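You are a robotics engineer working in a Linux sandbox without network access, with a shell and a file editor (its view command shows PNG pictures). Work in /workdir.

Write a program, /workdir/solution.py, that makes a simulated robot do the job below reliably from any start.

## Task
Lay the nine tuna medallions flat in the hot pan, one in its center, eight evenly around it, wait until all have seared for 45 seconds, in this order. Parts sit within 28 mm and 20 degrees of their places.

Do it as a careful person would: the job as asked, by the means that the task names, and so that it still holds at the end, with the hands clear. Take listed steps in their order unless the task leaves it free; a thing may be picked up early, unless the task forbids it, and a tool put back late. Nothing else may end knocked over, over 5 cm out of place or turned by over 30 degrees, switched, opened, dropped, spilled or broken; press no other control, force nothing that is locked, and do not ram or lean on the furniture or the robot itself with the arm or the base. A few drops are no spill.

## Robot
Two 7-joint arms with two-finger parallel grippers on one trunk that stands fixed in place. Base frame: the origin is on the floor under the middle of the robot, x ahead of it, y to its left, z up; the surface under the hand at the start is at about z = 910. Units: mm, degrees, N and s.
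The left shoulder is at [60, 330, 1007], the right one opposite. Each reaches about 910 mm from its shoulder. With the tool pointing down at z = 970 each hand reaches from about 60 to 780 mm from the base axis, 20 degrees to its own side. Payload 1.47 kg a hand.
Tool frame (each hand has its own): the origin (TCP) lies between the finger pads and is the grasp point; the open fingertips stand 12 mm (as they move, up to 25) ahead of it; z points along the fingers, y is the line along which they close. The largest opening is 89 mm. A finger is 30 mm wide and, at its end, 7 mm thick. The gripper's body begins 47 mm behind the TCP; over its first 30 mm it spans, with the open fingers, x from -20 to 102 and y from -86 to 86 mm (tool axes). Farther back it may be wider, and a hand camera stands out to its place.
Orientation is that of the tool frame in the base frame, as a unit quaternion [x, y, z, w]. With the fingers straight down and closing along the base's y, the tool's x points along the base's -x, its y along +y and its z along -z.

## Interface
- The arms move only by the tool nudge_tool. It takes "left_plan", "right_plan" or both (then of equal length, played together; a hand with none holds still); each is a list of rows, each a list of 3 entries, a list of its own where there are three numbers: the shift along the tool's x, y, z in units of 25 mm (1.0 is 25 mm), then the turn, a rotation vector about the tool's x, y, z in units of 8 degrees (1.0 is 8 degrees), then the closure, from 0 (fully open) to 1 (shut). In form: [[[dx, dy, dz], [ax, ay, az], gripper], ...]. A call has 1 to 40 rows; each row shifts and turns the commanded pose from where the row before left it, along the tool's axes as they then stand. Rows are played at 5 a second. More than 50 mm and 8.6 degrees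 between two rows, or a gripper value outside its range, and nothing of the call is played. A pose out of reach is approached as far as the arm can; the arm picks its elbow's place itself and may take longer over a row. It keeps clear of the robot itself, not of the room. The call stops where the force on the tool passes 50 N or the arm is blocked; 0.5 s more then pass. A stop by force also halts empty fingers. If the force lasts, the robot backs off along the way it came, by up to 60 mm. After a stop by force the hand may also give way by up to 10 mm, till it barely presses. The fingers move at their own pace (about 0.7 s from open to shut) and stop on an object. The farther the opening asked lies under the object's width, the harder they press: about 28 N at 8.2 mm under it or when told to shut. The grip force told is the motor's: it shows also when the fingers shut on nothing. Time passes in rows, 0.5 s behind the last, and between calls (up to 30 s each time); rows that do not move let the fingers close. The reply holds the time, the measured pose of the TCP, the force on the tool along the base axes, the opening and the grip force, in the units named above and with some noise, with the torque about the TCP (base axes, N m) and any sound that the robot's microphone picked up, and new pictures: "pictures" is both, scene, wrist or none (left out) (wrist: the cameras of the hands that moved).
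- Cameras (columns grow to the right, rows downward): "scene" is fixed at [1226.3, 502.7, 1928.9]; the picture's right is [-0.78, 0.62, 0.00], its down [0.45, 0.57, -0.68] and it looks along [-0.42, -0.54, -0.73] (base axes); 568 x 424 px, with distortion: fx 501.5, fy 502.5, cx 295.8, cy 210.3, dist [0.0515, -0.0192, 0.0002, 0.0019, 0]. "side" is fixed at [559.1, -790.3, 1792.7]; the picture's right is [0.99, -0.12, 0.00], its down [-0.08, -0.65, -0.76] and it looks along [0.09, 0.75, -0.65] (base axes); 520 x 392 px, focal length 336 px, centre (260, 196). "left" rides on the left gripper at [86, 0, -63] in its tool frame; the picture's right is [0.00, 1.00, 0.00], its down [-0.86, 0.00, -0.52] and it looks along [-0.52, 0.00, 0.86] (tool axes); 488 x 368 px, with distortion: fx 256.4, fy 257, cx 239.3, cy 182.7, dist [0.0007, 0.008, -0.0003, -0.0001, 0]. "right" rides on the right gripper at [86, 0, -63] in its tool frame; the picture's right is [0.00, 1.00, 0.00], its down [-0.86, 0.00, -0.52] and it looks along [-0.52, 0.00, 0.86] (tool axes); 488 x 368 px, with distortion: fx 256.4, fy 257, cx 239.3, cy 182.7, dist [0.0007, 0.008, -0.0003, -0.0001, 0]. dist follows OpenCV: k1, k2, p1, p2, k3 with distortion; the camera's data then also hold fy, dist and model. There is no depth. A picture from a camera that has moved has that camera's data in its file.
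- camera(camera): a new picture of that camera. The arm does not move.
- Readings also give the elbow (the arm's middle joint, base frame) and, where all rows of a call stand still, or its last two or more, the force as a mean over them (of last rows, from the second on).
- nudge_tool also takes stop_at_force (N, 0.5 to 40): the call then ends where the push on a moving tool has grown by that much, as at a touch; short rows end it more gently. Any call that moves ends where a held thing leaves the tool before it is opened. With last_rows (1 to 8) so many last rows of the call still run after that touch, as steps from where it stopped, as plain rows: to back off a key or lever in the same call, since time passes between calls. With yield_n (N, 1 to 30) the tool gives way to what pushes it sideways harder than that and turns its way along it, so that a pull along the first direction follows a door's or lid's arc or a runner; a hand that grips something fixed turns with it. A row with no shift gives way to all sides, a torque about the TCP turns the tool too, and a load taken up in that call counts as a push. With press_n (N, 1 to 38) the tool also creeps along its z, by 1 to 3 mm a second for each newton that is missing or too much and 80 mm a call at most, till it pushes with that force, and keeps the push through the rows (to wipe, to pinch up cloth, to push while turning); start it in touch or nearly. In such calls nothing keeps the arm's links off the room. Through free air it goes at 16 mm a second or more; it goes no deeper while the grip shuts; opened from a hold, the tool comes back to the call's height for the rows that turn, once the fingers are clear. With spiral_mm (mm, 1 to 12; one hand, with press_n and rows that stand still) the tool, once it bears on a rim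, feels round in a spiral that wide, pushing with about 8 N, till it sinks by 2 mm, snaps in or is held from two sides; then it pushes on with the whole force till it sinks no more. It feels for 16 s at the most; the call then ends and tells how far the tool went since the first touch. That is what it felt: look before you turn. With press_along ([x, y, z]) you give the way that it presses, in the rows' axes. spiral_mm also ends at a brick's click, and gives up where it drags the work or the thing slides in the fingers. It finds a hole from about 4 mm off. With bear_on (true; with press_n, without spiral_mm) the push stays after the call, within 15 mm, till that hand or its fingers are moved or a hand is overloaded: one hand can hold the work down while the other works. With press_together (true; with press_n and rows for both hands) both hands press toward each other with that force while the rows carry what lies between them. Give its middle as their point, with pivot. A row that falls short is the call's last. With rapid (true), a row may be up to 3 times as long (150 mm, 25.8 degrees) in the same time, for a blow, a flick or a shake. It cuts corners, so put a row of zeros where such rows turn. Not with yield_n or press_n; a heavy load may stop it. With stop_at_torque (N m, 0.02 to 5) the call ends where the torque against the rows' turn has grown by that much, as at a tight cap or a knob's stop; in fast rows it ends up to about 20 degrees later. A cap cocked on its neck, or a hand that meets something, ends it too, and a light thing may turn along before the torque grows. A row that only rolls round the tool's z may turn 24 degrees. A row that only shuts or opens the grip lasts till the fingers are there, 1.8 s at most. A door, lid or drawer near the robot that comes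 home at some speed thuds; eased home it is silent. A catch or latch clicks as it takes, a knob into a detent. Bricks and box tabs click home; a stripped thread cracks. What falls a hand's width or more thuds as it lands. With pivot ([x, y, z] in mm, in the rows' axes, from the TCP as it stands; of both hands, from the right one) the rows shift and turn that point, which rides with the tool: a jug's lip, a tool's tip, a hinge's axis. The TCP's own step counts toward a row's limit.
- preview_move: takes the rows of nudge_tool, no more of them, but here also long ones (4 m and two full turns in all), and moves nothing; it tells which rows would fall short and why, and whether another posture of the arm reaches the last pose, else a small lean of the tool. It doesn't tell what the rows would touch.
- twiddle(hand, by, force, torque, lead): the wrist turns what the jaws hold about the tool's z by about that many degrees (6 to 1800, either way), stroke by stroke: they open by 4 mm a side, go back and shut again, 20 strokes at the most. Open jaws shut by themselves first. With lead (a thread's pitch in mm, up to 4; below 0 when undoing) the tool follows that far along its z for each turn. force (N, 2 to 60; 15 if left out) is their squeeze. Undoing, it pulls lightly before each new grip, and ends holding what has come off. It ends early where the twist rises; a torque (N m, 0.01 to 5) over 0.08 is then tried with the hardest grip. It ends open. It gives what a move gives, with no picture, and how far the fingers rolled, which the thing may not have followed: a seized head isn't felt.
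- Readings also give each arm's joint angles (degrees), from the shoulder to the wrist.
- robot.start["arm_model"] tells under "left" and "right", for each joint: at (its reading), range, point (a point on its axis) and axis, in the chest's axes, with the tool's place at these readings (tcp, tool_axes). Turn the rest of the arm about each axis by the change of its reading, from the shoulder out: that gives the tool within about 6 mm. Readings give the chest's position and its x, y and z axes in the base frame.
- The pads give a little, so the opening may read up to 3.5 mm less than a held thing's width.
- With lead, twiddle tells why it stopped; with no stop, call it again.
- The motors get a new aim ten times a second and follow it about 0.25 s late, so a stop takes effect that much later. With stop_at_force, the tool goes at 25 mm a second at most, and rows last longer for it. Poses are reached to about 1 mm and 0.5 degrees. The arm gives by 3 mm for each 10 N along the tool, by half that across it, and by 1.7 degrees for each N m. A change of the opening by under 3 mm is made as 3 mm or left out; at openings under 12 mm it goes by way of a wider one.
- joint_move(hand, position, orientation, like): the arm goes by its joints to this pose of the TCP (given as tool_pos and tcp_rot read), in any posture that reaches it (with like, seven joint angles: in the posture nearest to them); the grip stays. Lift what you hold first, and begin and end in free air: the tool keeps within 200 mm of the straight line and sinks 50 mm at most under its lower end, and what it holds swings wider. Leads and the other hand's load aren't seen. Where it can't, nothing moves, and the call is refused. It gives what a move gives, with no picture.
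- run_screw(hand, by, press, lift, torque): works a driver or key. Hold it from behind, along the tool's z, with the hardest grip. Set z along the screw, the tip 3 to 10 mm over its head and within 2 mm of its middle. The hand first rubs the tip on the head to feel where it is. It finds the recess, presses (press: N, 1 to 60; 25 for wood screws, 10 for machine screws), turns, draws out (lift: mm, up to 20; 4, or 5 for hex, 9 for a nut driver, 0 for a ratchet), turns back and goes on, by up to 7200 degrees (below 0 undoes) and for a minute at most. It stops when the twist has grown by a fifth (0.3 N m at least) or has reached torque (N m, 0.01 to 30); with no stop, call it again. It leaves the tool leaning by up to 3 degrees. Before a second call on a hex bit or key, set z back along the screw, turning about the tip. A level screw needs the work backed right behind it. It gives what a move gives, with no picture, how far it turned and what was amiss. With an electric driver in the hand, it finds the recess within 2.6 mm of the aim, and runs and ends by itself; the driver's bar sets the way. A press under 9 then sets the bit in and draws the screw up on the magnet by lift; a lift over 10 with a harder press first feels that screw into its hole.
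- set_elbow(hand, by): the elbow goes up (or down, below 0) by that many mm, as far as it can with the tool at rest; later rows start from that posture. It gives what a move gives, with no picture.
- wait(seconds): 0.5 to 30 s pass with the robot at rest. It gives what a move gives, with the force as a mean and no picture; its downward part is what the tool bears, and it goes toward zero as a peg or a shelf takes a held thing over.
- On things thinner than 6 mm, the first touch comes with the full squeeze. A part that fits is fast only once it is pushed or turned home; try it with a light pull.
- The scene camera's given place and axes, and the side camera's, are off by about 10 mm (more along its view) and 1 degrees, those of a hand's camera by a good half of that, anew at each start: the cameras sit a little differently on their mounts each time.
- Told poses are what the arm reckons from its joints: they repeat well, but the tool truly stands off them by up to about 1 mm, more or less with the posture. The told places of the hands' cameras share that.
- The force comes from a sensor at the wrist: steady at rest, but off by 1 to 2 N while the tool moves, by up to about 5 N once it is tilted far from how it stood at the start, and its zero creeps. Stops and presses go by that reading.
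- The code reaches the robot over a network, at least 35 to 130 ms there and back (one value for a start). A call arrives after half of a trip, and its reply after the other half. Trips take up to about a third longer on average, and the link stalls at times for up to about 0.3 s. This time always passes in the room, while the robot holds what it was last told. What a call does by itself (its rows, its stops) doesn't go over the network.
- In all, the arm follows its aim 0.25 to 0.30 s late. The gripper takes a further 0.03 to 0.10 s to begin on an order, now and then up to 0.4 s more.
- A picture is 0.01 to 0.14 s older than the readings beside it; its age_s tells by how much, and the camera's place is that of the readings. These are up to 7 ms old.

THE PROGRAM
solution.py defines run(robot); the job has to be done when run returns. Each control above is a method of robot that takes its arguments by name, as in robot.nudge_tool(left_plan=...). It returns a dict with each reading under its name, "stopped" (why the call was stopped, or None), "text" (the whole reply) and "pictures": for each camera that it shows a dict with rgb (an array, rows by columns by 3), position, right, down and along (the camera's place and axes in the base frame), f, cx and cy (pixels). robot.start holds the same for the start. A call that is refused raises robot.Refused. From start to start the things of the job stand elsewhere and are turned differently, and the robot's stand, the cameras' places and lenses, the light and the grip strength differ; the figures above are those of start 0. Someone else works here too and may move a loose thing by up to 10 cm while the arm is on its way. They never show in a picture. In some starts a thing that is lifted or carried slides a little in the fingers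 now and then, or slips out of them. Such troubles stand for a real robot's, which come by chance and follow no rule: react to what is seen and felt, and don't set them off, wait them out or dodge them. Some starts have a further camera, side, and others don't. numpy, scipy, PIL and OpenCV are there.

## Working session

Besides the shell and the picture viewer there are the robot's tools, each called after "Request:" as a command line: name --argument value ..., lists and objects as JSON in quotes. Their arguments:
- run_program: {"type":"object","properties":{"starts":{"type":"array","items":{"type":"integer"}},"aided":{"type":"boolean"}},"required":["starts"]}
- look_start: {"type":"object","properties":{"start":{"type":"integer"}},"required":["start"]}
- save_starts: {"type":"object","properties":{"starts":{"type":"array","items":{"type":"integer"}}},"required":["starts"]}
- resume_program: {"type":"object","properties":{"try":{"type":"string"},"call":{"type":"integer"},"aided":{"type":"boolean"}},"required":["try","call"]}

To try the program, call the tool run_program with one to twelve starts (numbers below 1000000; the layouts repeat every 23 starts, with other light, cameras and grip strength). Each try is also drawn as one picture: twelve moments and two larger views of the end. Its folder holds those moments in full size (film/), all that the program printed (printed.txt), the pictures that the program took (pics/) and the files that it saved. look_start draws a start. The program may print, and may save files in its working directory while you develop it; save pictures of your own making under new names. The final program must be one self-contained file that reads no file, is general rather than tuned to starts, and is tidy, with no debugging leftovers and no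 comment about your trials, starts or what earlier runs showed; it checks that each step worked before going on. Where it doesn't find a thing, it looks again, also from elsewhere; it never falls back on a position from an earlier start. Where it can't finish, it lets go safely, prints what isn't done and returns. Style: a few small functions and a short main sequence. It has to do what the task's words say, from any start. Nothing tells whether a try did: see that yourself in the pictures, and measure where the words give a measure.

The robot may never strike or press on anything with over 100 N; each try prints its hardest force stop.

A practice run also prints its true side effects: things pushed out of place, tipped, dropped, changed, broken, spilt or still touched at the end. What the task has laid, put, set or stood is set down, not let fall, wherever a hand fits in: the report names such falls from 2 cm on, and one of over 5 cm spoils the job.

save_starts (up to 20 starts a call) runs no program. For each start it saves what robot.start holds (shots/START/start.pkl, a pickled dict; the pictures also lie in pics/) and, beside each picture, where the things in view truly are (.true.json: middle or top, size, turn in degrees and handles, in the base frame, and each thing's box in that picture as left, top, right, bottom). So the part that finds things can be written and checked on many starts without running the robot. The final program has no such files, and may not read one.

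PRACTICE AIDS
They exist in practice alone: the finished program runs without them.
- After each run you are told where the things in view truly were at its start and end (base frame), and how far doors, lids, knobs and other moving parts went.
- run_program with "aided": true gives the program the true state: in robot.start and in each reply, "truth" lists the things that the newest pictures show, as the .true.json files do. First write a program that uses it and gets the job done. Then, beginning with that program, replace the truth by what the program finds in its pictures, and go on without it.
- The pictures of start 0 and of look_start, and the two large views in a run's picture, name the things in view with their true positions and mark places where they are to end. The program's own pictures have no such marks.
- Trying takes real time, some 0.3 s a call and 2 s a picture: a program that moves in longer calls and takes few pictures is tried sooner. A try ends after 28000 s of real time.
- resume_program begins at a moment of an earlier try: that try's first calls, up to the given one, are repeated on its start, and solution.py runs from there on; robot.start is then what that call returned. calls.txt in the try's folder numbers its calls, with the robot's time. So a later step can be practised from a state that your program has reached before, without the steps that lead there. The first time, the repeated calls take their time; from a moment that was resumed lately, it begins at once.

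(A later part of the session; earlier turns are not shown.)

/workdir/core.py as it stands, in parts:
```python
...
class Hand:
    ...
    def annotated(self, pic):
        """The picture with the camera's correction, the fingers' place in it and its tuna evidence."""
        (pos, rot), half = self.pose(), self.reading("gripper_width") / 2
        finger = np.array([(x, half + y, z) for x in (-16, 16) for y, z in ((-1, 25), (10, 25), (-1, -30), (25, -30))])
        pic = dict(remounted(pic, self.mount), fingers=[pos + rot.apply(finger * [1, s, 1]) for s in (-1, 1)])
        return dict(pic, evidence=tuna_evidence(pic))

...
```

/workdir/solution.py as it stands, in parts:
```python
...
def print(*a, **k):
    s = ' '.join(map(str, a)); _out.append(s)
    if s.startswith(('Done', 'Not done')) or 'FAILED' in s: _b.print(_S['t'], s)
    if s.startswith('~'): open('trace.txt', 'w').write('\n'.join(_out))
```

```bash
cd /workdir && cat core.py
```

```text
"""Lay nine tuna medallions in the hot pan, one in the centre and eight around it, and let them sear.

Units are mm, degrees, N and s, in the robot's base frame. A hand's attitude is given by the azimuth
that it faces, the lean of its fingers from straight down toward that azimuth, and a sideways bank.
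"""
import itertools
from collections import namedtuple

import cv2
import numpy as np
from scipy import ndimage
from scipy.optimize import least_squares, linear_sum_assignment
from scipy.signal import fftconvolve
from scipy.spatial.transform import Rotation

UP = np.array([0.0, 0.0, 1.0])

# The job and the sizes of its things.
COUNT, RING, SEAR_TIME = 9, 78.0, 45.0
WELL_PLACED, TOLERANCE = 12.0, 25.0
RADIUS, THICK = 21.0, 22.0
COUNTER = 910.0
TRAY_FLOOR, PAN_FLOOR, PAN_RIM = COUNTER + 4, COUNTER + 25.5, COUNTER + 85.5
PAN_INNER, PAN_OUTER = 131.0, 139.5

# The arms and grippers.
SHOULDER = {"left": np.array([60.0, 330.0, 1007.0]), "right": np.array([60.0, -330.0, 1007.0])}
INWARD = {"left": -1.0, "right": 1.0}
ARM_LENGTH, HAND_LENGTH, WRIST_OFFSET = 648.5, 246.7, 76.0
CAMERA = np.array([86.0, 0.0, -63.0])
TIP, HALF_FINGER, TIP_GAP = 23.6, 15.0, 7.5
WIDE, READY, RELEASED, HOLDING, NARROW = 89.0, 56.0, 48.0, 39.0, 14.0
# Balls (x, y, z, radius; tool frame) that outline a hand opened to RELEASED.
OUTLINE = np.unique([(sx * x, sy * y, z, r) for sx in (-1, 1) for sy in (-1, 1) for x, y, z, r in [
    (11, 28, 19, 4), (10, 29, 11, 5), (10, 29.5, 3, 5.5), (9, 31, -11, 7), (9, 35, -22, 7), (8, 50, -37, 7),
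    (6, 64, -46, 7), (0, 20, -67, 20), (0, 25, -110, 38), (0, 0, -155, 43), (0, 0, -195, 45)]], axis=0)

LEANS = np.array([0, 8, 15, 20, 25, 30, 35, 40, 45, 50, 54, 57.5])
IMPOSSIBLE = 1000.0

# foot: the point of the supporting surface under the middle; facing: the azimuth that a tilted one
# looks toward; rise: how far it is lifted off that surface.
Piece = namedtuple("Piece", "foot tilt facing rise", defaults=(0, 0, 0))
Lay = namedtuple("Lay", "cost azimuth bank short")
FLAT = [(0, 0, 0)]
ANY_REST = (FLAT + [(0, 0, THICK)] + [(90, a, 0) for a in range(0, 180, 20)]
            + [(t, a, 0) for t in (25, 45) for a in range(0, 360, 30)])


class Trouble(Exception):
    """The job cannot go on."""


# ---------------------------------------------------------------- geometry

def heading(azimuth):
    a = np.radians(azimuth)
    return np.stack([np.cos(a), np.sin(a), 0 * a], -1)


def bearing(origin, point):
    return np.degrees(np.arctan2(point[1] - origin[1], point[0] - origin[0]))


def apart(a, b):
    """Level distance."""
    return np.linalg.norm((a - b)[..., :2], axis=-1)


def at_height(point, z):
    return np.array([point[0], point[1], z])


def in_pan(point, pan):
    return apart(point, pan) < PAN_INNER


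def lies_flat(piece):
    return not (piece.tilt or piece.rise)


def attitude(azimuth, lean, bank=0.0):
    angles = np.stack(np.broadcast_arrays(azimuth, bank, -lean), -1)
    return Rotation.from_euler("ZXY", angles, degrees=True) * Rotation.from_rotvec([np.pi, 0, 0])


def tip_pose(point, azimuth, lean):
    """The pose that puts the fingers' lowest edge at the point."""
    rot = attitude(azimuth, lean)
    return point - rot.apply([-HALF_FINGER, 0, TIP]), rot


def grip_pose(foot, azimuth, lean, bank=0.0):
    """The pose that holds a medallion standing at foot, close to the pads' lowest corner."""
    t, rot = np.radians(lean), attitude(azimuth, lean, bank)
    ahead = np.maximum(TIP * np.sin(t) - HALF_FINGER * np.cos(t) + 1, 0)
    below = TIP_GAP + TIP * np.cos(t) + HALF_FINGER * np.sin(t)
    offset = attitude(azimuth, 0.0, bank).apply(np.stack([ahead, 0 * t, below], -1))
    return foot - offset + np.multiply.outer(RADIUS * np.abs(np.sin(np.radians(bank))), UP), rot


def spare_reach(side, pos, rot):
    """How far the arm is from being fully stretched at this pose."""
    axis = rot.apply(UP)
    wrist = pos - HAND_LENGTH * axis - SHOULDER[side]
    across = np.linalg.norm(np.cross(wrist, axis), axis=-1)
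    return ARM_LENGTH - np.hypot((wrist * axis).sum(-1), across - WRIST_OFFSET)


def within_reach(side, pos, rot, spare):
    """The pose, drawn back toward the shoulder as far as the arm needs."""
    back = -heading(bearing(SHOULDER[side], pos))
    tries = pos + np.outer(np.arange(0, 600, 2), back)
    return tries[np.argmax(spare_reach(side, tries, rot) > spare)], rot


def clear_of_pan(point, pan):
    """The point, raised as far as a loaded hand needs to pass over the pan and its loop handle."""
    return at_height(point, max(point[2], PAN_RIM + 55 - max(apart(point, pan) - PAN_OUTER - 85, 0)))


# ---------------------------------------------------------------- seeing

def project(pic, points):
    d = points - pic["position"]
    depth = np.maximum(d @ pic["along"], 1.0)
    x, y = (np.clip(d @ pic[axis] / depth, -1.3, 1.3) for axis in ("right", "down"))
    k1, k2, p1, p2, k3 = pic.get("dist", np.zeros(5))
    r = x * x + y * y
    gain = 1 + r * (k1 + r * (k2 + r * k3))
    u = x * gain + 2 * p1 * x * y + p2 * (r + 2 * x * x)
    v = y * gain + 2 * p2 * x * y + p1 * (r + 2 * y * y)
    return np.stack([pic["cx"] + pic["f"] * u, pic["cy"] + pic.get("fy", pic["f"]) * v], -1)


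def along_rays(pic, points, z):
    """Where the camera's rays through the points meet the level z."""
    rays = points - pic["position"]
    return pic["position"] + rays * (z - pic["position"][2]) / rays[:, 2:]


def level_grid(centre, span, step=1.0):
    s = np.arange(-span, span + step / 2, step)
    x, y = np.meshgrid(s, s, indexing="ij")
    return centre + np.stack([x, y, 0 * x], -1)


def sample(pic, image, grid):
    return cv2.remap(np.float32(image), np.float32(project(pic, grid)), None, cv2.INTER_LINEAR)


def fill_hull(image, points, value):
    return cv2.fillConvexPoly(image, cv2.convexHull(np.int32(np.round(points * 16))), value, shift=4)


def peaks(score, grid, least, spacing):
    """The grid's points with locally best scores, best first."""
    score, found = score.copy(), []
    while score.max() > least:
        found.append(grid[np.unravel_index(score.argmax(), score.shape)])
        score[apart(grid, found[-1]) < spacing] = least
    return found


def tuna_evidence(pic):
    """+1 where the picture is tuna red, -1 where it is not, 0 where a finger hides the view."""
    r, g, b = np.log(cv2.GaussianBlur(np.float32(pic["rgb"]), (0, 0), 0.8) + 14).transpose(2, 0, 1)
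    redness = np.minimum(r - g - 1.15 * (g - b), r - g)
    red = ndimage.binary_opening(redness > 0.17, iterations=2)
    evidence = np.float32(ndimage.binary_fill_holes(red)) * 2 - 1
    for finger in pic.get("fingers", []):
        fill_hull(evidence, project(pic, finger), 0)
    return evidence


def red_spots(pic):
    """Rough places of medallion-sized red things anywhere on the counter."""
    grid = level_grid(np.array([550, 0, TRAY_FLOOR + THICK / 2]), 600, 3.0)
    red = np.float32(sample(pic, tuna_evidence(pic), grid) > 0)
    return peaks(cv2.GaussianBlur(red, (0, 0), 3.5) - cv2.GaussianBlur(red, (0, 0), 10), grid, 0.4, 40)


def find_rims(pic, centre, span, step, least):
    """Middles of the circles of the pan's size at the height of its rim, best first."""
    grid = level_grid(at_height(centre, PAN_RIM), span + 150, step)
    grey = np.log(cv2.GaussianBlur(pic["rgb"].mean(2), (0, 0), 0.8) + 15)
    seen = cv2.erode(sample(pic, np.ones_like(grey), grid), np.ones((7, 7))) > 0.99
    gx, gy = np.gradient(cv2.GaussianBlur(sample(pic, grey, grid), (0, 0), 0.8))
    edges = seen * (gx + 1j * gy) ** 2 / (gx * gx + gy * gy + 0.001)
    around = level_grid(np.zeros(3), 150, step)
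    ring = np.exp(-0.5 * ((np.linalg.norm(around, axis=-1) - PAN_OUTER) / step) ** 2)
    kernel = ring / ring.sum() * np.exp(-2j * np.arctan2(around[..., 1], around[..., 0]))
    return [at_height(p, PAN_FLOOR) for p in peaks(fftconvolve(edges, kernel, "same").real, grid, least, 100)]


def height_of(piece):
    t = np.radians(piece.tilt)
    return piece.rise + THICK * np.cos(t) + 2 * RADIUS * np.sin(t)


def silhouette(pic, piece, grid):
    """The cells of a level 1 mm grid that the piece covers in the picture."""
    circle = RADIUS * heading(np.arange(0, 360, 15))
    edges = np.vstack([circle + THICK / 2 * UP, circle - THICK / 2 * UP])
    tipped = Rotation.from_rotvec(piece.tilt * heading(piece.facing + 90), degrees=True).apply(edges)
    cells = along_rays(pic, piece.foot + height_of(piece) / 2 * UP + tipped, grid[0, 0, 2]) - grid[0, 0]
    return fill_hull(np.zeros(grid.shape[:2], np.float32), cells[:, 1::-1], 1)


def unexplained(pic, grid, pieces):
    evidence = sample(pic, pic["evidence"], grid)
    for piece in pieces:
        evidence *= 1 - silhouette(pic, piece, grid)
    return evidence


def fit_piece(pics, near, others, rests):
    """The medallion near a point that best explains the red that the others leave, or None."""
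    window = level_grid(near + THICK / 2 * UP, 64)
    evidence = [unexplained(pic, window, others) for pic in pics]
    best, best_gain = None, 0.0
    for rest in rests:
        piece = Piece(near, *rest)
        shapes = [silhouette(pic, piece, window[16:-16, 16:-16]) for pic in pics]
        gain = sum(cv2.matchTemplate(e, s, cv2.TM_CCORR) for e, s in zip(evidence, shapes))
        i, j = np.unravel_index(cv2.GaussianBlur(gain, (0, 0), 1.5).argmax(), gain.shape)
        judged = sum((np.abs(e[i:i + len(s), j:j + len(s)]) * s).sum() for e, s in zip(evidence, shapes))
        weighed = gain[i, j] * (1.0 if lies_flat(piece) else 0.93)
        if weighed > best_gain and gain[i, j] > max(0.7 * judged, 0.35 * np.sum(shapes)):
            best, best_gain = Piece(near + [i - 16, j - 16, 0], *rest), weighed
    return best


def find_pieces(pics, centre, span, rests):
    """The medallions that lie around centre, on the surface at its height."""
    grid = level_grid(centre + THICK / 2 * UP, span + 30)
    untried, pieces = apart(grid, centre) < span, []
    evidence = [unexplained(pic, grid, []) for pic in pics]
    for _ in range(3 * COUNT):
        score = cv2.GaussianBlur(np.mean(evidence, 0), (0, 0), 8) * untried
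        if score.max() < 0.25:
            break
        seed = at_height(grid[np.unravel_index(score.argmax(), score.shape)], centre[2])
        untried &= apart(grid, seed) > 15
        piece = fit_piece(pics, seed, pieces, rests)
        if piece:
            pieces.append(piece)
            evidence = [e * (1 - silhouette(pic, piece, grid)) for e, pic in zip(evidence, pics)]
    for _ in range(len(pieces)):
        piece = fit_piece(pics, pieces.pop(0).foot, pieces, rests)
        pieces += [piece] if piece else []
    return pieces


def remounted(pic, mount):
    """The picture with its camera shifted and turned, in its own axes, by mount."""
    axes = np.array([pic["right"], pic["down"], pic["along"]])
    right, down, along = Rotation.from_rotvec(mount[3:] @ axes, degrees=True).apply(axes)
    return dict(pic, position=pic["position"] + mount[:3] @ axes, right=right, down=down, along=along)


def fit_mount(pics, centre):
    """The camera correction that makes the pictures agree on the medallions, or None."""
    seen = [[p.foot + THICK / 2 * UP for p in find_pieces([pic], centre, 170, FLAT)] for pic in pics]
    pairs = [(pics[i], a, pics[j], b) for i, j in itertools.combinations(range(len(pics)), 2)
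             for a in seen[i] for b in seen[j] if apart(a, b) < 35]

    def moved(pic, point, mount):
        new = remounted(pic, mount)
        ray = sum((point - pic["position"]) @ pic[axis] * new[axis] for axis in ("right", "down", "along"))
        return along_rays(new, new["position"] + ray[None], point[2])[0, :2]

    def misfit(mount):
        gaps = [moved(p, a, mount) - moved(q, b, mount) for p, a, q, b in pairs]
        return np.concatenate(gaps + [mount / [6, 6, 8, 0.6, 0.6, 0.6]])

    if len(pairs) < 10:
        return None
    fit = least_squares(misfit, np.zeros(6), loss="soft_l1", x_scale=[6, 6, 8, 0.6, 0.6, 0.6], ftol=1e-3)
    return fit.x if np.percentile(np.abs(fit.fun), 85) < 2 else None


# ---------------------------------------------------------------- planning

def lack(value, wanted):
    return np.maximum(wanted - value, 0)


def pose_cost(side, pos, rot, opening, pan, others):
    """How hard each of these poses is: near the end of the reach, the pan's wall or other medallions."""
    def gap(level, vertical):
        outside = np.hypot(np.maximum(level, 0), np.maximum(vertical, 0))
        return (outside + np.minimum(np.maximum(level, vertical), 0) - OUTLINE[:, 3]).min(1)

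    shape = OUTLINE[:, :3] + np.outer(np.sign(OUTLINE[:, 1]), [0, (opening - RELEASED) / 2, 0])
    balls = pos[:, None] + shape @ rot.inv().as_matrix()
    out = apart(balls, pan)
    wall = gap(np.where(in_pan(pos, pan)[:, None], PAN_INNER - out, out - PAN_OUTER), balls[..., 2] - PAN_RIM)
    spare = spare_reach(side, pos, rot)
    cost = 0.5 * lack(wall, 9) ** 2 + 0.2 * lack(spare, 15) + IMPOSSIBLE * ((spare < 1.5) | (wall < -3))
    for foot in others:
        if apart(foot, pos).min() < 90:
            cost += 0.5 * lack(gap(apart(balls, foot) - RADIUS, balls[..., 2] - foot[2] - THICK), 4) ** 2
    return cost


def plan_picks(side, foot, pan, others):
    """For each lean, the cost and azimuth of the best grasp. Facing inward keeps the wrist bent."""
    lean, swing = (a.ravel() for a in np.meshgrid(LEANS, np.arange(-60, 101, 10), indexing="ij"))
    azimuth = bearing(SHOULDER[side], foot) + INWARD[side] * swing
    pos, rot = grip_pose(foot, azimuth, lean)
    folded = np.clip(spare_reach(side, pos, rot) / 100 - 0.4, 0, 1)
    cost = pose_cost(side, pos, rot, READY, pan, others) + folded * np.abs(swing - 70) * (0.01 + 0.003 * lean)
    cost, azimuth = cost.reshape(len(LEANS), -1), azimuth.reshape(len(LEANS), -1)
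    return cost.min(1), azimuth[np.arange(len(LEANS)), cost.argmin(1)]


def push_point(foot, direction):
    """Where the fingers' lowest edge is when, leaning fully, they push a medallion in this direction."""
    return foot - (RADIUS + 10) * direction + 5 * UP


def plan_lays(side, place, pan, others):
    """For each lean, the best way to lay a medallion at the place, or short of it to be slid there."""
    options = np.meshgrid(LEANS, (-35, -20, -10, -5, 0, 5, 10, 20, 35), (-14, -7, 0, 7, 14),
                          (0, 3, 7, 18, 25, 32, 40), indexing="ij")
    lean, swing, bank, short = (a.ravel() for a in options)
    azimuth = bearing(SHOULDER[side], place) + swing
    ahead, slid = heading(azimuth), short > WELL_PLACED
    foot = place - short[:, None] * ahead
    cost = 0.05 * lean + 0.03 * np.abs(swing) + 0.3 * np.abs(bank) + np.where(slid, 10 + 0.1 * short, short)
    cost += slid * lack(spare_reach(side, *tip_pose(push_point(place, ahead), azimuth, LEANS[-1])), 2)
    for other in others:
        cost += IMPOSSIBLE * (apart(foot, other) < 2 * RADIUS + 2)
        cost += slid * lack(apart(foot - 42 * ahead, other), 41) ** 2
    pos, rot = grip_pose(foot, azimuth, lean, bank)
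< truncated lines 338-435 >
...side in SHOULDER}
        self.pan = self.tray = self.pattern = None
        self.pieces, self.attempts = [], np.zeros(COUNT)

    def park(self, hand):
        if not hand.parked:
            if not hand.travel(*hand.rest_pose(), self.pan) or abs(hand.reading("joint angles")[2]) > 60:
                hand.unfold()
            hand.parked = True

    def use(self, side):
        """The hand of this side, with the other one out of its way."""
        self.park(self.hands["left" if side == "right" else "right"])
        return self.hands[side]

    def nearest_hand(self, point):
        return self.use(min(SHOULDER, key=lambda s: apart(SHOULDER[s], point) + 80 * self.hands[s].parked))

    def view(self, hand, target, swing, lean, distance):
        """A picture of the target, which stays clear of the fingers in it."""
        shoulder = SHOULDER[hand.side]
        swing += np.clip((760 - apart(shoulder, target)) / 4, 0, 50)
        rot = attitude(bearing(shoulder, target) + INWARD[hand.side] * swing, lean)
        pos = target - rot.apply(CAMERA + distance * np.array([-0.37, 0, 0.93]))
        hand.opening = WIDE
        hand.travel(*within_reach(hand.side, clear_of_pan(pos, self.pan), rot, 15), self.pan)
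        return hand.look()

    def views(self, hand, target):
        return [self.view(hand, target, *how) for how in ((30, 50, 290), (0, 30, 330), (-25, 5, 240))]

    def find_things(self):
        """Find the tray and the likely places of the pan, roughly."""
        pics = self.robot.start["pictures"]
        for _ in range(3):
            spots = np.array([spot for pic in pics.values() for spot in red_spots(pic)])
            rims = [rim for name in ("scene", "side") if name in pics
                    for rim in find_rims(pics[name], np.array([600, 0]), 600, 3.0, 0.5)]
            if len(spots) >= 5 and rims:
                close = apart(spots[:, None], spots) < 130
                self.tray = at_height(spots[close[close.sum(1).argmax()]].mean(0), TRAY_FLOOR)
                return sorted(rims, key=lambda rim: apart(rim, self.tray))
            for hand in self.hands.values():
                hand.unfold()
            pics = {name: self.robot.camera(camera=name)["pictures"][name] for name in pics}
        raise Trouble("the medallions or the pan are not to be seen")

    def calibrate(self, hand):
        """Learn how the hand's camera sits from several looks at the tray, and note what lies there."""
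        for _ in range(3):
            pics = self.views(hand, self.tray)
            mount = fit_mount(pics, self.tray)
            if mount is not None:
                hand.mount = mount
                self.pieces = find_pieces([remounted(pic, mount) for pic in pics], self.tray, 170, FLAT)
                return
            self.recentre_tray(pics[1])
        raise Trouble(f"the {hand.side} camera's pictures of the tray do not agree")

    def recentre_tray(self, pic):
        spots = [s for s in red_spots(pic) if apart(s, self.tray) < 220 and apart(s, self.pan) > 220]
        if spots:
            self.tray = at_height(np.mean(spots, 0), TRAY_FLOOR)

    def prepare(self):
        likely = self.find_things()
        self.pan = likely[0]
        for hand in self.hands.values():
            hand.unfold()
        for side in sorted(SHOULDER, key=lambda s: -apart(SHOULDER[s], self.pan)):
            self.calibrate(self.use(side))
        for self.pan, swing in itertools.product(likely, (0, 25)):
            if self.track_pan(self.view(self.nearest_hand(self.pan), self.pan, swing, 45, 360), 130, 0.5):
                self.pattern = plan_pattern(self.pan)
                return
        raise Trouble("the pan is not to be seen")

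    def track_pan(self, pic, span, least):
        rims = find_rims(pic, self.pan, span, 1.0, least)
        if rims:
            self.pan = rims[0]
        return bool(rims)

    def survey(self, centre):
        """Look at the pan or at a stretch of counter from three sides and renew what is known of it."""
        inside = in_pan(centre, self.pan)
        pics = self.views(self.nearest_hand(centre), self.pan if inside else centre)
        if inside:
            self.track_pan(pics[1], 130, 0.4)
        centre, span = (self.pan, 115) if inside else (at_height(centre, TRAY_FLOOR), 170)

        def here(piece):
            return in_pan(piece.foot, self.pan) == inside and apart(piece.foot, centre) < span + 15

        found = [p for p in find_pieces(pics, centre, span, ANY_REST) if here(p)]
        self.pieces = found + [p for p in self.pieces if not here(p)]

    def recount(self, first):
        """Look for all the medallions anew, beginning at this point."""
        self.pieces = [p for p in self.pieces if in_pan(p.foot, self.pan)]
        looked = []
        elsewhere = (spot for name in ("scene", "side", "left", "right") if name in self.robot.start["pictures"]
                     for spot in sorted(red_spots(self.robot.camera(camera=name)["pictures"][name]),
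                                        key=lambda spot: apart(spot, first)))
        for centre in itertools.chain([first, self.tray, self.pan], elsewhere, [(self.tray + self.pan) / 2]):
            known = any(apart(centre, p.foot) < 40 for p in self.pieces) and len(looked) >= 3
            if not known and all(apart(centre, spot) > 60 for spot in looked) and len(looked) < 9:
                self.survey(centre)
                looked.append(self.pan if in_pan(centre, self.pan) else centre)
            if len(self.pieces) >= COUNT:
                return

    def above(self, hand, pose, height):
        return within_reach(hand.side, clear_of_pan(pose[0] + height * UP, self.pan), pose[1], 8)

    def pick(self, hand, foot, azimuth, lean):
        """Take up the medallion near foot with a gentle grip; True if it is held."""
        hand.opening = READY
        if not hand.travel(*self.above(hand, grip_pose(foot, azimuth, lean), 60), self.pan):
            hand.unfold()
            return False
        found = [p.foot for p in find_pieces([hand.look()], foot, 60, FLAT) if apart(p.foot, foot) < 15]
        if not found:
            return False
        pos, rot = grip_pose(found[0], azimuth, lean)
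        if apart(foot, self.pan) > 260:
            hand.go((pos + 20 * UP, rot), step=25)
        hand.go((pos, rot), step=5, stop_at_force=3)
        if np.linalg.norm(hand.pose()[0] - pos) < 5:
            hand.set_opening(hand.squeeze)
        if not hand.holds():
            hand.opening = READY
        hand.go(self.above(hand, (pos, rot), 40), step=20)
        return hand.holds()

    def carry(self, hand, pose):
        """Bring the held medallion to the pose, going on where it has only slid in the fingers."""
        for _ in range(5):
            arrived = hand.travel(*pose, self.pan)
            if arrived or not hand.holds():
                return hand.holds()
        return False

    def set_down(self, hand, pos, rot):
        """Lower the held medallion until it touches, and let go; False if it met something higher up."""
        hand.go(within_reach(hand.side, pos + 22 * UP, rot, 1), step=20)
        for _ in range(3):
            hand.go((pos - UP, rot), step=4, stop_at_force=3)
            if hand.pose()[0][2] - pos[2] < 12:
                hand.set_opening(RELEASED)
                return True
        return False

    def stroke(self, hand, start, end, azimuth, lean):
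        """Lower the nearly shut fingertips at start and draw them to end."""
        first, last = tip_pose(start, azimuth, lean), within_reach(hand.side, *tip_pose(end, azimuth, lean), 0)
        hand.opening = NARROW
        hand.travel(*self.above(hand, first, 45), self.pan)
        hand.go(within_reach(hand.side, first[0] + 25 * UP, first[1], 1), step=20)
        hand.go(first, step=5, stop_at_force=3)
        if hand.pose()[0][2] - first[0][2] < 6:
            hand.go(last, step=4, stop_at_force=5)
        self.withdraw(hand)

    def withdraw(self, hand):
        pos, rot = hand.pose()
        hand.go((pos + 20 * UP - rot.apply(8 * UP), rot), self.above(hand, (pos, rot), 60), step=28)

    def check_pan(self, hand):
        """Look into the pan and renew what is known of it."""
        pic = self.view(hand, self.pan, 0, 45, 250)
        self.track_pan(pic, 30, 0.4)
        outside = [p for p in self.pieces if not in_pan(p.foot, self.pan)]
        self.pieces = outside + find_pieces([pic], self.pan, 115, FLAT)

    def slide(self, hand, index, azimuth):
        """Push the medallion that lies short of a place beyond the grip's reach on to it."""
        for _ in range(2):
            place = self.pan + self.pattern[index]
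            foot = min((p.foot for p in self.pieces), key=lambda f: apart(f, place))
            if not 8 < apart(foot, place) < 55 or (place - foot) @ heading(azimuth) < 0.8 * apart(foot, place):
                return
            way = heading(bearing(foot, place))
            self.stroke(hand, push_point(foot - 5 * way, heading(azimuth)), push_point(place, heading(azimuth)),
                        azimuth, LEANS[-1])
            self.check_pan(hand)

    def topple(self, piece):
        """Stroke over a medallion that leans, stands on edge or lies on others, so that it falls flat."""
        def room(way):
            end = piece.foot + 35 * way
            others = [apart(end, p.foot) - RADIUS for p in self.pieces if p is not piece]
            return min(others + [abs(apart(end, self.pan) - PAN_INNER), 45]) - 0.02 * apart(end, self.pan)

        facings = {0: range(0, 360, 45), 90: (piece.facing, piece.facing + 180)}.get(piece.tilt, [piece.facing])
        way = max(map(heading, facings), key=room)
        top = piece.foot + max(height_of(piece) - 11, THICK + 3) * UP
        hand = self.nearest_hand(top)
        ends = np.array([top - 45 * way, top + 25 * way])
        costs, azimuths = plan_picks(hand.side, max(ends, key=lambda p: apart(p, SHOULDER[hand.side])), self.pan, [])
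        best = np.argmin(costs + 0.1 * np.abs(LEANS - 20))
        self.stroke(hand, *ends, azimuths[best], LEANS[best])
        self.recount(piece.foot)

    def transfer(self, piece, index, side):
        """Move one medallion to a place of the pattern and see where it has come to lie."""
        others = [p.foot for p in self.pieces if p is not piece]
        costs, azimuths = plan_picks(side, piece.foot, self.pan, others)
        lays = plan_lays(side, self.pan + self.pattern[index], self.pan, others)
        best = np.argmin(costs + lays.cost)
        lean, lay, hand = LEANS[best], Lay(*(a[best] for a in lays)), self.use(side)

        def lay_pose():
            foot = self.pan + self.pattern[index] - lay.short * heading(lay.azimuth)
            return grip_pose(foot, lay.azimuth, lean, lay.bank)

        self.attempts[index] += 1
        if self.pick(hand, piece.foot, azimuths[best], lean) and self.carry(hand, self.above(hand, lay_pose(), 60)):
            if not self.set_down(hand, *lay_pose()):
                raise Trouble("something is in the way in the pan")
            self.withdraw(hand)
            self.pieces = [p for p in self.pieces if p is not piece]
            self.check_pan(hand)
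            if lay.short > WELL_PLACED:
                self.slide(hand, index, lay.azimuth)
        elif hand.holds():
            raise Trouble("the arm does not get to the pan")
        else:
            self.recount(at_height(hand.pose()[0], TRAY_FLOOR))

    def next_move(self):
        """Share the places out among the medallions; the (piece, place's index, side) to move next, or None."""
        places, feet = self.pan + self.pattern, np.array([p.foot for p in self.pieces]).reshape(-1, 3)
        off = apart(feet[:, None], places)
        placed = off < np.where(self.attempts < 3, WELL_PLACED, TOLERANCE)
        loose, free = np.flatnonzero(~placed.any(1)), np.flatnonzero(~placed.any(0))
        if not len(loose) or not len(free):
            return None
        sides, strayed = list(SHOULDER), in_pan(feet, self.pan)
        picks = np.array([[plan_picks(s, feet[m], self.pan, np.delete(feet, m, 0))[0] for s in sides] for m in loose])
        lays = np.array([[plan_lays(s, places[p], self.pan, feet[placed.any(1)]).cost for s in sides] for p in free])
        by_side = (picks[:, None] + lays[None]).min(3) + [self.hands[s].parked for s in sides]
        cost = np.minimum(by_side.min(2), IMPOSSIBLE)
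        bias = strayed[loose, None] * (0.3 * off[np.ix_(loose, free)] - 100 * (free == 0))
        moves = [(loose[m], free[p], sides[by_side[m, p].argmin()])
                 for m, p in zip(*linear_sum_assignment(cost + bias)) if cost[m, p] < IMPOSSIBLE]

        def urgency(move):
            m, p, side = move
            distance = apart(places[p], SHOULDER[side])
            return strayed[m], p == 0, distance > 905, not self.hands[side].parked, distance

        if not moves:
            return None
        m, p, side = max(moves, key=urgency)
        return self.pieces[m], p, side

    def arrange(self):
        """Work until no medallion that can be moved is off its place."""
        if len(self.pieces) != COUNT:
            self.recount(self.tray)
        for _ in range(4 * COUNT):
            crooked = [p for p in self.pieces if not lies_flat(p)]
            move = None if crooked else self.next_move()
            if crooked:
                self.topple(crooked[0])
            elif move:
                self.transfer(*move)
            else:
                return

    def empty_places(self):
        """Look closely into the pan and count the places that have no medallion lying flat on them."""
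        self.survey(self.pan)
        return sum(not any(lies_flat(p) and apart(p.foot, place) < TOLERANCE for p in self.pieces)
                   for place in self.pan + self.pattern)

    def stand_clear(self):
        """Set down what is still held, and draw both hands back."""
        for hand in self.hands.values():
            if hand.holds():
                pos, rot = hand.pose()
                hand.go((at_height(pos, COUNTER + THICK), rot), step=4, stop_at_force=3)
                hand.set_opening(RELEASED)
                self.withdraw(hand)
            if self.pan is not None:
                self.park(hand)


def run(robot):
    cook = Cook(robot)
    try:
        cook.prepare()
        for _ in range(3):
            cook.arrange()
            empty = cook.empty_places()
            if not empty:
                break
        else:
            raise Trouble(f"{empty} of the {COUNT} places in the pan have no medallion lying flat")
        cook.stand_clear()
        for _ in range(2):
            robot.wait(seconds=SEAR_TIME / 2)
        print(f"Done: all {COUNT} medallions lie in their places and have seared for {SEAR_TIME:.0f} s.")
    except (Trouble, robot.Refused) as reason:
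        print(f"Not done: the medallions are not all laid and seared, as {reason}.")
        cook.stand_clear()
```

```bash
cd /workdir && cat debug.py build.sh && ls runs
```

```text
# ======== practice-only logging
import pickle as _pk, functools as _ft, time as _time
np.set_printoptions(suppress=True, precision=1, linewidth=200)
_S = dict(truth=None, log=[], t=0)
class _Spy:
    def __init__(s, r): s._r = r; s.start = r.start; s.Refused = r.Refused
    def __getattr__(s, n):
        def f(**k):
            r = getattr(s._r, n)(**k); _S['t'] = r.get('t', _S['t'])
            if r.get('truth') and n == 'camera': _S['truth'] = r['truth']
            if n in ('nudge_tool', 'joint_move'):
                h = k.get('hand') or ('left' if 'left_plan' in k else 'right')
                print(f"    . {r['t']} {h[0]} {len(k.get(h+'_plan', []))} {np.array(r[h+'_tool_pos'])} F{np.array(r[h+'_force'])} w{r[h+'_gripper_width']} {r[h+'_gripper_force']} q{np.array(r[h+'_joint angles']).round().astype(int)}", ('STOP ' + r['stopped'][8:70]) if r['stopped'] else '', *[l for l in r['text'].splitlines() if 'sound' in l or 'heard' in l or 'out of reach' in l])
            return r
        return f
def _tr():
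    return [t for t in _S['truth'] or [] if t['name'] == 'tuna medallion']
def _pp(ps):
    out = []
    for p in ps:
        s = f"({p.foot[0]:.0f},{p.foot[1]:.0f}" + ('' if lies_flat(p) else f" ODD{p[1:]}")
        if _tr():
            t = min(_tr(), key=lambda t: apart(np.array(t['centre']), p.foot)); s += f" e{apart(np.array(t['centre']), p.foot):.0f}" + (f" T{t['tilt']}" if t['tilt'] > 3 else '')
        out.append(s + ')')
    return f"{len(ps)}: " + ''.join(out)
def _wrap(name):
    f = getattr(Cook, name)
    def g(s, *a):
        print(f"> {_S['t']} {name}", *[x.side if isinstance(x, Hand) else _pp([x]) if isinstance(x, Piece) else np.round(x, 1) if isinstance(x, (float, np.ndarray)) else x if isinstance(x, (str, int, np.integer)) else '' for x in a])
        r = f(s, *a)
        if name in ('survey', 'check_pan', 'calibrate', 'prepare'): print(f"< {name} pan {s.pan} {_pp(s.pieces)}", a[0].mount.round(1) if name == 'calibrate' else s.pattern[1] if name == 'prepare' else '')
        elif r is not None and not r: print(f"< {name} FAILED" if name != 'empty_places' else '< all there')
        return r
    setattr(Cook, name, g)
for _n in 'prepare calibrate survey recount pick carry set_down slide topple transfer check_pan empty_places'.split(): _wrap(_n)
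_fp = find_pieces
def find_pieces(pics, centre, span, rests):
    r = _fp(pics, centre, span, rests)
    if len(pics) > 1: _S['log'].append(dict(t=_S['t'], pics=[{k: v for k, v in p.items() if k != 'evidence'} for p in pics], centre=centre, span=span, n=len(rests), truth=_tr()))
    return r
_run = run
def run(robot):
    try: _run(_Spy(robot))
    finally:
        _pk.dump(_S['log'], open('log.pkl', 'wb'))
        print(('~' * 3 + '\n') * 1, end='')
cat core.py debug.py > solution.py
cat >> solution.py <<'X'
import builtins as _b
_out = []
def print(*a, **k):
    s = ' '.join(map(str, a)); _out.append(s)
    if s.startswith(('Done', 'Not done')) or 'FAILED' in s: _b.print(_S['t'], s)
    if s.startswith('~'): open('trace.txt', 'w').write('\n'.join(_out))
X
003_start8
004_start0
005_start8
006_start0
007_start0
007_start2
```

```bash
cd /workdir && sed -n 332,440p core.py
```

```text
    cost += slid * lack(spare_reach(side, *tip_pose(push_point(place, ahead), azimuth, LEANS[-1])), 2)
    for other in others:
        cost += IMPOSSIBLE * (apart(foot, other) < 2 * RADIUS + 2)
        cost += slid * lack(apart(foot - 42 * ahead, other), 41) ** 2
    pos, rot = grip_pose(foot, azimuth, lean, bank)
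    cost += IMPOSSIBLE * ((spare_reach(side, pos, rot) < 0) | (slid & (lean < LEANS[-1])))
    worth = np.flatnonzero(cost < IMPOSSIBLE)
    if len(worth):
        cost[worth] += pose_cost(side, pos[worth], rot[worth], RELEASED, pan, others)
    rows = cost.reshape(len(LEANS), -1)
    best = rows.argmin(1) + rows.shape[1] * np.arange(len(LEANS))
    return Lay(cost[best], azimuth[best], bank[best], short[best])


def plan_pattern(pan):
    """The nine places relative to the pan's middle, the ring turned to where it is easiest to reach."""
    def effort(ring):
        return sum(min(plan_lays(side, pan + spot, pan, [pan]).cost.min() for side in SHOULDER) for spot in ring)

    rings = [RING * heading(turn + np.arange(0, 360, 45)) for turn in (0, -7, 7, -14, 14)]
    return np.vstack([np.zeros(3), min(rings, key=effort)])


# ---------------------------------------------------------------- a hand

class Hand:
    def __init__(self, robot, side):
        self.robot, self.side, self.reply = robot, side, robot.start
        self.opening, self.squeeze, self.mount, self.parked = WIDE, HOLDING, np.zeros(6), False

    def reading(self, name):
        return np.array(self.reply[f"{self.side}_{name}"])

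    def pose(self):
        return self.reading("tool_pos"), Rotation.from_quat(self.reading("tcp_rot"))

    def play(self, rows, **options):
        """Play the rows with the present opening; True if nothing stopped them."""
        rows = [[list(shift), list(turn), 1 - self.opening / WIDE] for shift, turn in rows]
        for first in range(0, len(rows), 40):
            self.reply = self.robot.nudge_tool(**{f"{self.side}_plan": rows[first:first + 40]}, **options)
            if self.reply["stopped"]:
                return False
        return True

    def go(self, *poses, step=45.0, **options):
        """Move through the poses in straight lines; True if the last one was reached."""
        (pos, rot), rows = self.pose(), []
        for to_pos, to_rot in poses:
            turn = (rot.inv() * to_rot).as_rotvec(degrees=True)
            n = int(max(np.linalg.norm(to_pos - pos) / step, np.linalg.norm(turn) / 8.4)) + 1
            for i in range(n):
                now = rot * Rotation.from_rotvec(turn * i / n, degrees=True)
                rows.append(((now.inv().apply(to_pos - pos) / n / 25).tolist(), (turn / n / 8).tolist()))
            pos, rot = to_pos, to_rot
        self.parked = False
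        return self.play(rows, **options) and np.linalg.norm(self.pose()[0] - pos) < 8

    def travel(self, to_pos, to_rot, pan):
        """Move to a pose in free air, over the pan where it is in the way; True if it was reached."""
        pos, rot = self.pose()
        turn = (rot.inv() * to_rot).as_rotvec(degrees=True)
        n = int(max(np.linalg.norm(to_pos - pos) / 42, np.linalg.norm(turn) / 8)) + 1
        way = [within_reach(self.side, clear_of_pan(pos + s * (to_pos - pos), pan),
                            rot * Rotation.from_rotvec(s * turn, degrees=True), 3) for s in np.arange(1, n) / n]
        return self.go(*way, (to_pos, to_rot), step=49.0)

    def set_opening(self, opening):
        self.opening = opening
        self.play([([0, 0, 0], [0, 0, 0])])

    def holds(self):
        return self.opening == self.squeeze and self.reading("gripper_force") > 0.9

    def rest_pose(self):
        azimuth = -35 * INWARD[self.side]
        return SHOULDER[self.side] + 400 * heading(azimuth) + 190 * UP, attitude(0.0, 10.0)

    def unfold(self):
        """Go to the rest pose with the elbow up and the camera on the far side of the hand."""
        pos, rot = self.rest_pose()
        self.reply = self.robot.joint_move(hand=self.side, position=pos.tolist(), orientation=rot.as_quat().tolist(),
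                                           like=[-35, -15, 0, 90, 0, 85, -30])
        self.parked = True

    def annotated(self, pic):
        """The picture with the camera's correction, the fingers' place in it and its tuna evidence."""
        (pos, rot), half = self.pose(), self.reading("gripper_width") / 2
        finger = np.array([(x, half + y, z) for x in (-16, 16) for y, z in ((-1, 25), (10, 25), (-1, -30), (25, -30))])
        pic = dict(remounted(pic, self.mount), fingers=[pos + rot.apply(finger * [1, s, 1]) for s in (-1, 1)])
        return dict(pic, evidence=tuna_evidence(pic))

    def look(self):
        self.reply = self.robot.camera(camera=self.side)
        return self.annotated(self.reply["pictures"][self.side])


# ---------------------------------------------------------------- the job

class Cook:
    def __init__(self, robot):
        self.robot = robot
        self.hands = {side: Hand(robot, side) for side in SHOULDER}
        self.pan = self.tray = self.pattern = None
        self.pieces, self.attempts = [], np.zeros(COUNT)

    def park(self, hand):
        if not hand.parked:
            if not hand.travel(*hand.rest_pose(), self.pan) or abs(hand.reading("joint angles")[2]) > 60:
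```

```bash
cd /workdir && sh build.sh && python -c "import solution; print('ok')"
```

```text
ok
```

Request:
run_program --starts '[0]' --aided true

```text
start 0: the program crashed; ended at 10 s after 4 calls; force stops 0; side effects: none; picture: runs/008_start0/film.png
truly, at the start (base frame, mm): tuna medallion middle [463.0, -35.0, 925.0], turned 91.0 degrees; tuna medallion middle [462.0, 41.0, 925.0], turned 131.0 degrees; tuna medallion middle [462.0, 117.0, 925.0], turned 171.0 degrees; tuna medallion middle [391.0, -36.0, 925.0], turned -149.0 degrees; tuna medallion middle [390.0, 40.0, 925.0], turned -109.0 degrees; tuna medallion middle [390.0, 116.0, 925.0], turned -69.0 degrees; tuna medallion middle [319.0, -37.0, 925.0], turned -29.0 degrees; tuna medallion middle [318.0, 39.0, 925.0], turned 11.0 degrees; tuna medallion middle [318.0, 115.0, 925.0], turned 51.0 degrees; saute pan middle [942.0, 56.0, 993.0], turned 38.0 degrees; medallion tray middle [390.0, 40.0, 915.0], turned 91.0 degrees; turner middle [570.0, 0.0, 920.0], turned -84.0 degrees; tongs middle [610.0, -315.0, 925.0], turned 94.0 degrees
truly, at the end (base frame, mm): tuna medallion middle [463.0, -35.0, 925.0], turned 91.0 degrees; tuna medallion middle [462.0, 41.0, 925.0], turned 131.0 degrees; tuna medallion middle [462.0, 117.0, 925.0], turned 171.0 degrees; tuna medallion middle [391.0, -36.0, 925.0], turned -149.0 degrees; tuna medallion middle [390.0, 40.0, 925.0], turned -109.0 degrees; tuna medallion middle [390.0, 116.0, 925.0], turned -69.0 degrees; tuna medallion middle [319.0, -37.0, 925.0], turned -29.0 degrees; tuna medallion middle [318.0, 39.0, 925.0], turned 11.0 degrees; tuna medallion middle [318.0, 115.0, 925.0], turned 51.0 degrees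; saute pan middle [942.0, 56.0, 993.0], turned 38.0 degrees; medallion tray middle [390.0, 40.0, 915.0], turned 91.0 degrees; turner middle [570.0, 0.0, 920.0], turned -84.0 degrees; timer dial middle [580.0, -574.0, 941.0], turned to 0.0 degrees (shut 0.0, open 240.0); kitchen timer middle [580.0, -600.0, 921.0], turned 90.0 degrees; timer start button middle [596.0, -629.0, 934.0], slid to -0.0 (shut 0.0, open 2.0); tongs middle [610.0, -315.0, 925.0], turned 94.0 degrees
truly, parts that move: timer dial turns from 0 (shut) to 240 (open) degrees: 0 at the start, 0 to 0 on the way, 0 at the end; timer start button slides from 0 (shut) to 2 (open) mm: -0 at the start, -0 to -0 on the way, -0 at the end; pilot igniter button slides from 0 (shut) to 5 (open) mm: -0 at the start, -0 to -0 on the way, -0 at the end
Traceback (most recent call last):
  File "solution.py", line 785, in run
    try: _run(_Spy(robot))
         ~~~~^^^^^^^^^^^^^
  File "solution.py", line 726, in run
    cook.prepare()
    ~~~~~~~~~~~~^^
  File "solution.py", line 772, in g
    r = f(s, *a)
  File "solution.py", line 504, in prepare
    self.calibrate(self.use(side))
    ~~~~~~~~~~~~~~^^^^^^^^^^^^^^^^
  File "solution.py", line 772, in g
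    r = f(s, *a)
  File "solution.py", line 484, in calibrate
    pics = self.views(hand, self.tray)
  File "solution.py", line 463, in views
    return [self.view(hand, target, *how) for how in ((30, 50, 290), (0, 30, 330), (-25, 5, 240))]
            ~~~~~~~~~^^^^^^^^^^^^^^^^^^^^
  File "solution.py", line 460, in view
    return hand.look()
           ~~~~~~~~~^^
  File "solution.py", line 426, in look
    return self.annotated(self.reply["pictures"][self.side])
           ~~~~~~~~~~~~~~^^^^^^^^^^^^^^^^^^^^^^^^^^^^^^^^^^^
  File "solution.py", line 419, in annotated
    (pos, rot), half = self.pose(), self.reading("gripper_width") / 2
                       ~~~~~~~~~^^
  File "solution.py", line 366, in pose
    return self.reading("tool_pos"), Rotation.from_quat(self.reading("tcp_rot"))
           ~~~~~~~~~~~~^^^^^^^^^^^^
  File "solution.py", line 363, in reading
    return np.array(self.reply[f"{self.side}_{name}"])
                    ~~~~~~~~~~^^^^^^^^^^^^^^^^^^^^^^^
KeyError: 'left_tool_pos'
```

```bash
cd /workdir && python - <<'E'
s=open('core.py').read()
s=s.replace('''        self.reply = self.robot.camera(camera=self.side)
        return self.annotated(self.reply["pictures"][self.side])
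''','''        return self.annotated(self.robot.camera(camera=self.side)["pictures"][self.side])
''')
open('core.py','w').write(s)
E
sh build.sh
```

```text
(no output)
```

Request:
run_program --starts '[0]' --aided true

```text
start 0: the program ran to its end; ended at 2350 s after 1619 calls; force stops 0; side effects: none; picture: runs/009_start0/film.png
truly, at the start (base frame, mm): tuna medallion middle [463.0, -35.0, 925.0], turned 91.0 degrees; tuna medallion middle [462.0, 41.0, 925.0], turned 131.0 degrees; tuna medallion middle [462.0, 117.0, 925.0], turned 171.0 degrees; tuna medallion middle [391.0, -36.0, 925.0], turned -149.0 degrees; tuna medallion middle [390.0, 40.0, 925.0], turned -109.0 degrees; tuna medallion middle [390.0, 116.0, 925.0], turned -69.0 degrees; tuna medallion middle [319.0, -37.0, 925.0], turned -29.0 degrees; tuna medallion middle [318.0, 39.0, 925.0], turned 11.0 degrees; tuna medallion middle [318.0, 115.0, 925.0], turned 51.0 degrees; saute pan middle [942.0, 56.0, 993.0], turned 38.0 degrees; medallion tray middle [390.0, 40.0, 915.0], turned 91.0 degrees; turner middle [570.0, 0.0, 920.0], turned -84.0 degrees; tongs middle [610.0, -315.0, 925.0], turned 94.0 degrees
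truly, at the end (base frame, mm): tuna medallion middle [844.0, -81.0, 947.0], turned 1.0 degrees; tuna medallion middle [880.0, 71.0, 947.0], turned -141.0 degrees; tuna medallion middle [888.0, -86.0, 947.0], turned 25.0 degrees; tuna medallion middle [919.0, -29.0, 947.0], turned 117.0 degrees; tuna medallion middle [857.0, -5.0, 947.0], turned 155.0 degrees; tuna medallion middle [915.0, 41.0, 947.0], turned -29.0 degrees; tuna medallion middle [796.0, -51.0, 947.0], turned -133.0 degrees; tuna medallion middle [822.0, 63.0, 947.0], turned 90.0 degrees; tuna medallion middle [786.0, 11.0, 947.0], turned -73.0 degrees; saute pan middle [941.0, 55.0, 993.0], turned 38.0 degrees; timer dial middle [580.0, -574.0, 941.0], turned to 0.0 degrees (shut 0.0, open 240.0); kitchen timer middle [580.0, -600.0, 921.0], turned 90.0 degrees; timer start button middle [596.0, -629.0, 934.0], slid to -0.0 (shut 0.0, open 2.0); tongs middle [610.0, -315.0, 925.0], turned 94.0 degrees; pilot igniter button middle [708.0, -475.0, 923.0], slid to -0.0 (shut 0.0, open 5.0)
truly, parts that move: timer dial turns from 0 (shut) to 240 (open) degrees: 0 at the start, 0 to 0 on the way, 0 at the end; timer start button slides from 0 (shut) to 2 (open) mm: -0 at the start, -0 to -0 on the way, -0 at the end; pilot igniter button slides from 0 (shut) to 5 (open) mm: -0 at the start, -0 to -0 on the way, -0 at the end; oven temperature dial turns from 0 (shut) to 260 (open) degrees: 0 at the start, 0 to 0 on the way, 0 at the end
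1647.3 < pick FAILED
1729.8 < pick FAILED
1754.8 < pick FAILED
1779.1 < pick FAILED
1804.7 < pick FAILED
1828.8 < pick FAILED
1886.9 < pick FAILED
1911.8 < pick FAILED
1938.0 < pick FAILED
1962.0 < pick FAILED
1985.8 < pick FAILED
2010.9 < pick FAILED
2344.7 Not done: the medallions are not all laid and seared, as 1 of the 9 places in the pan have no medallion lying flat.
```

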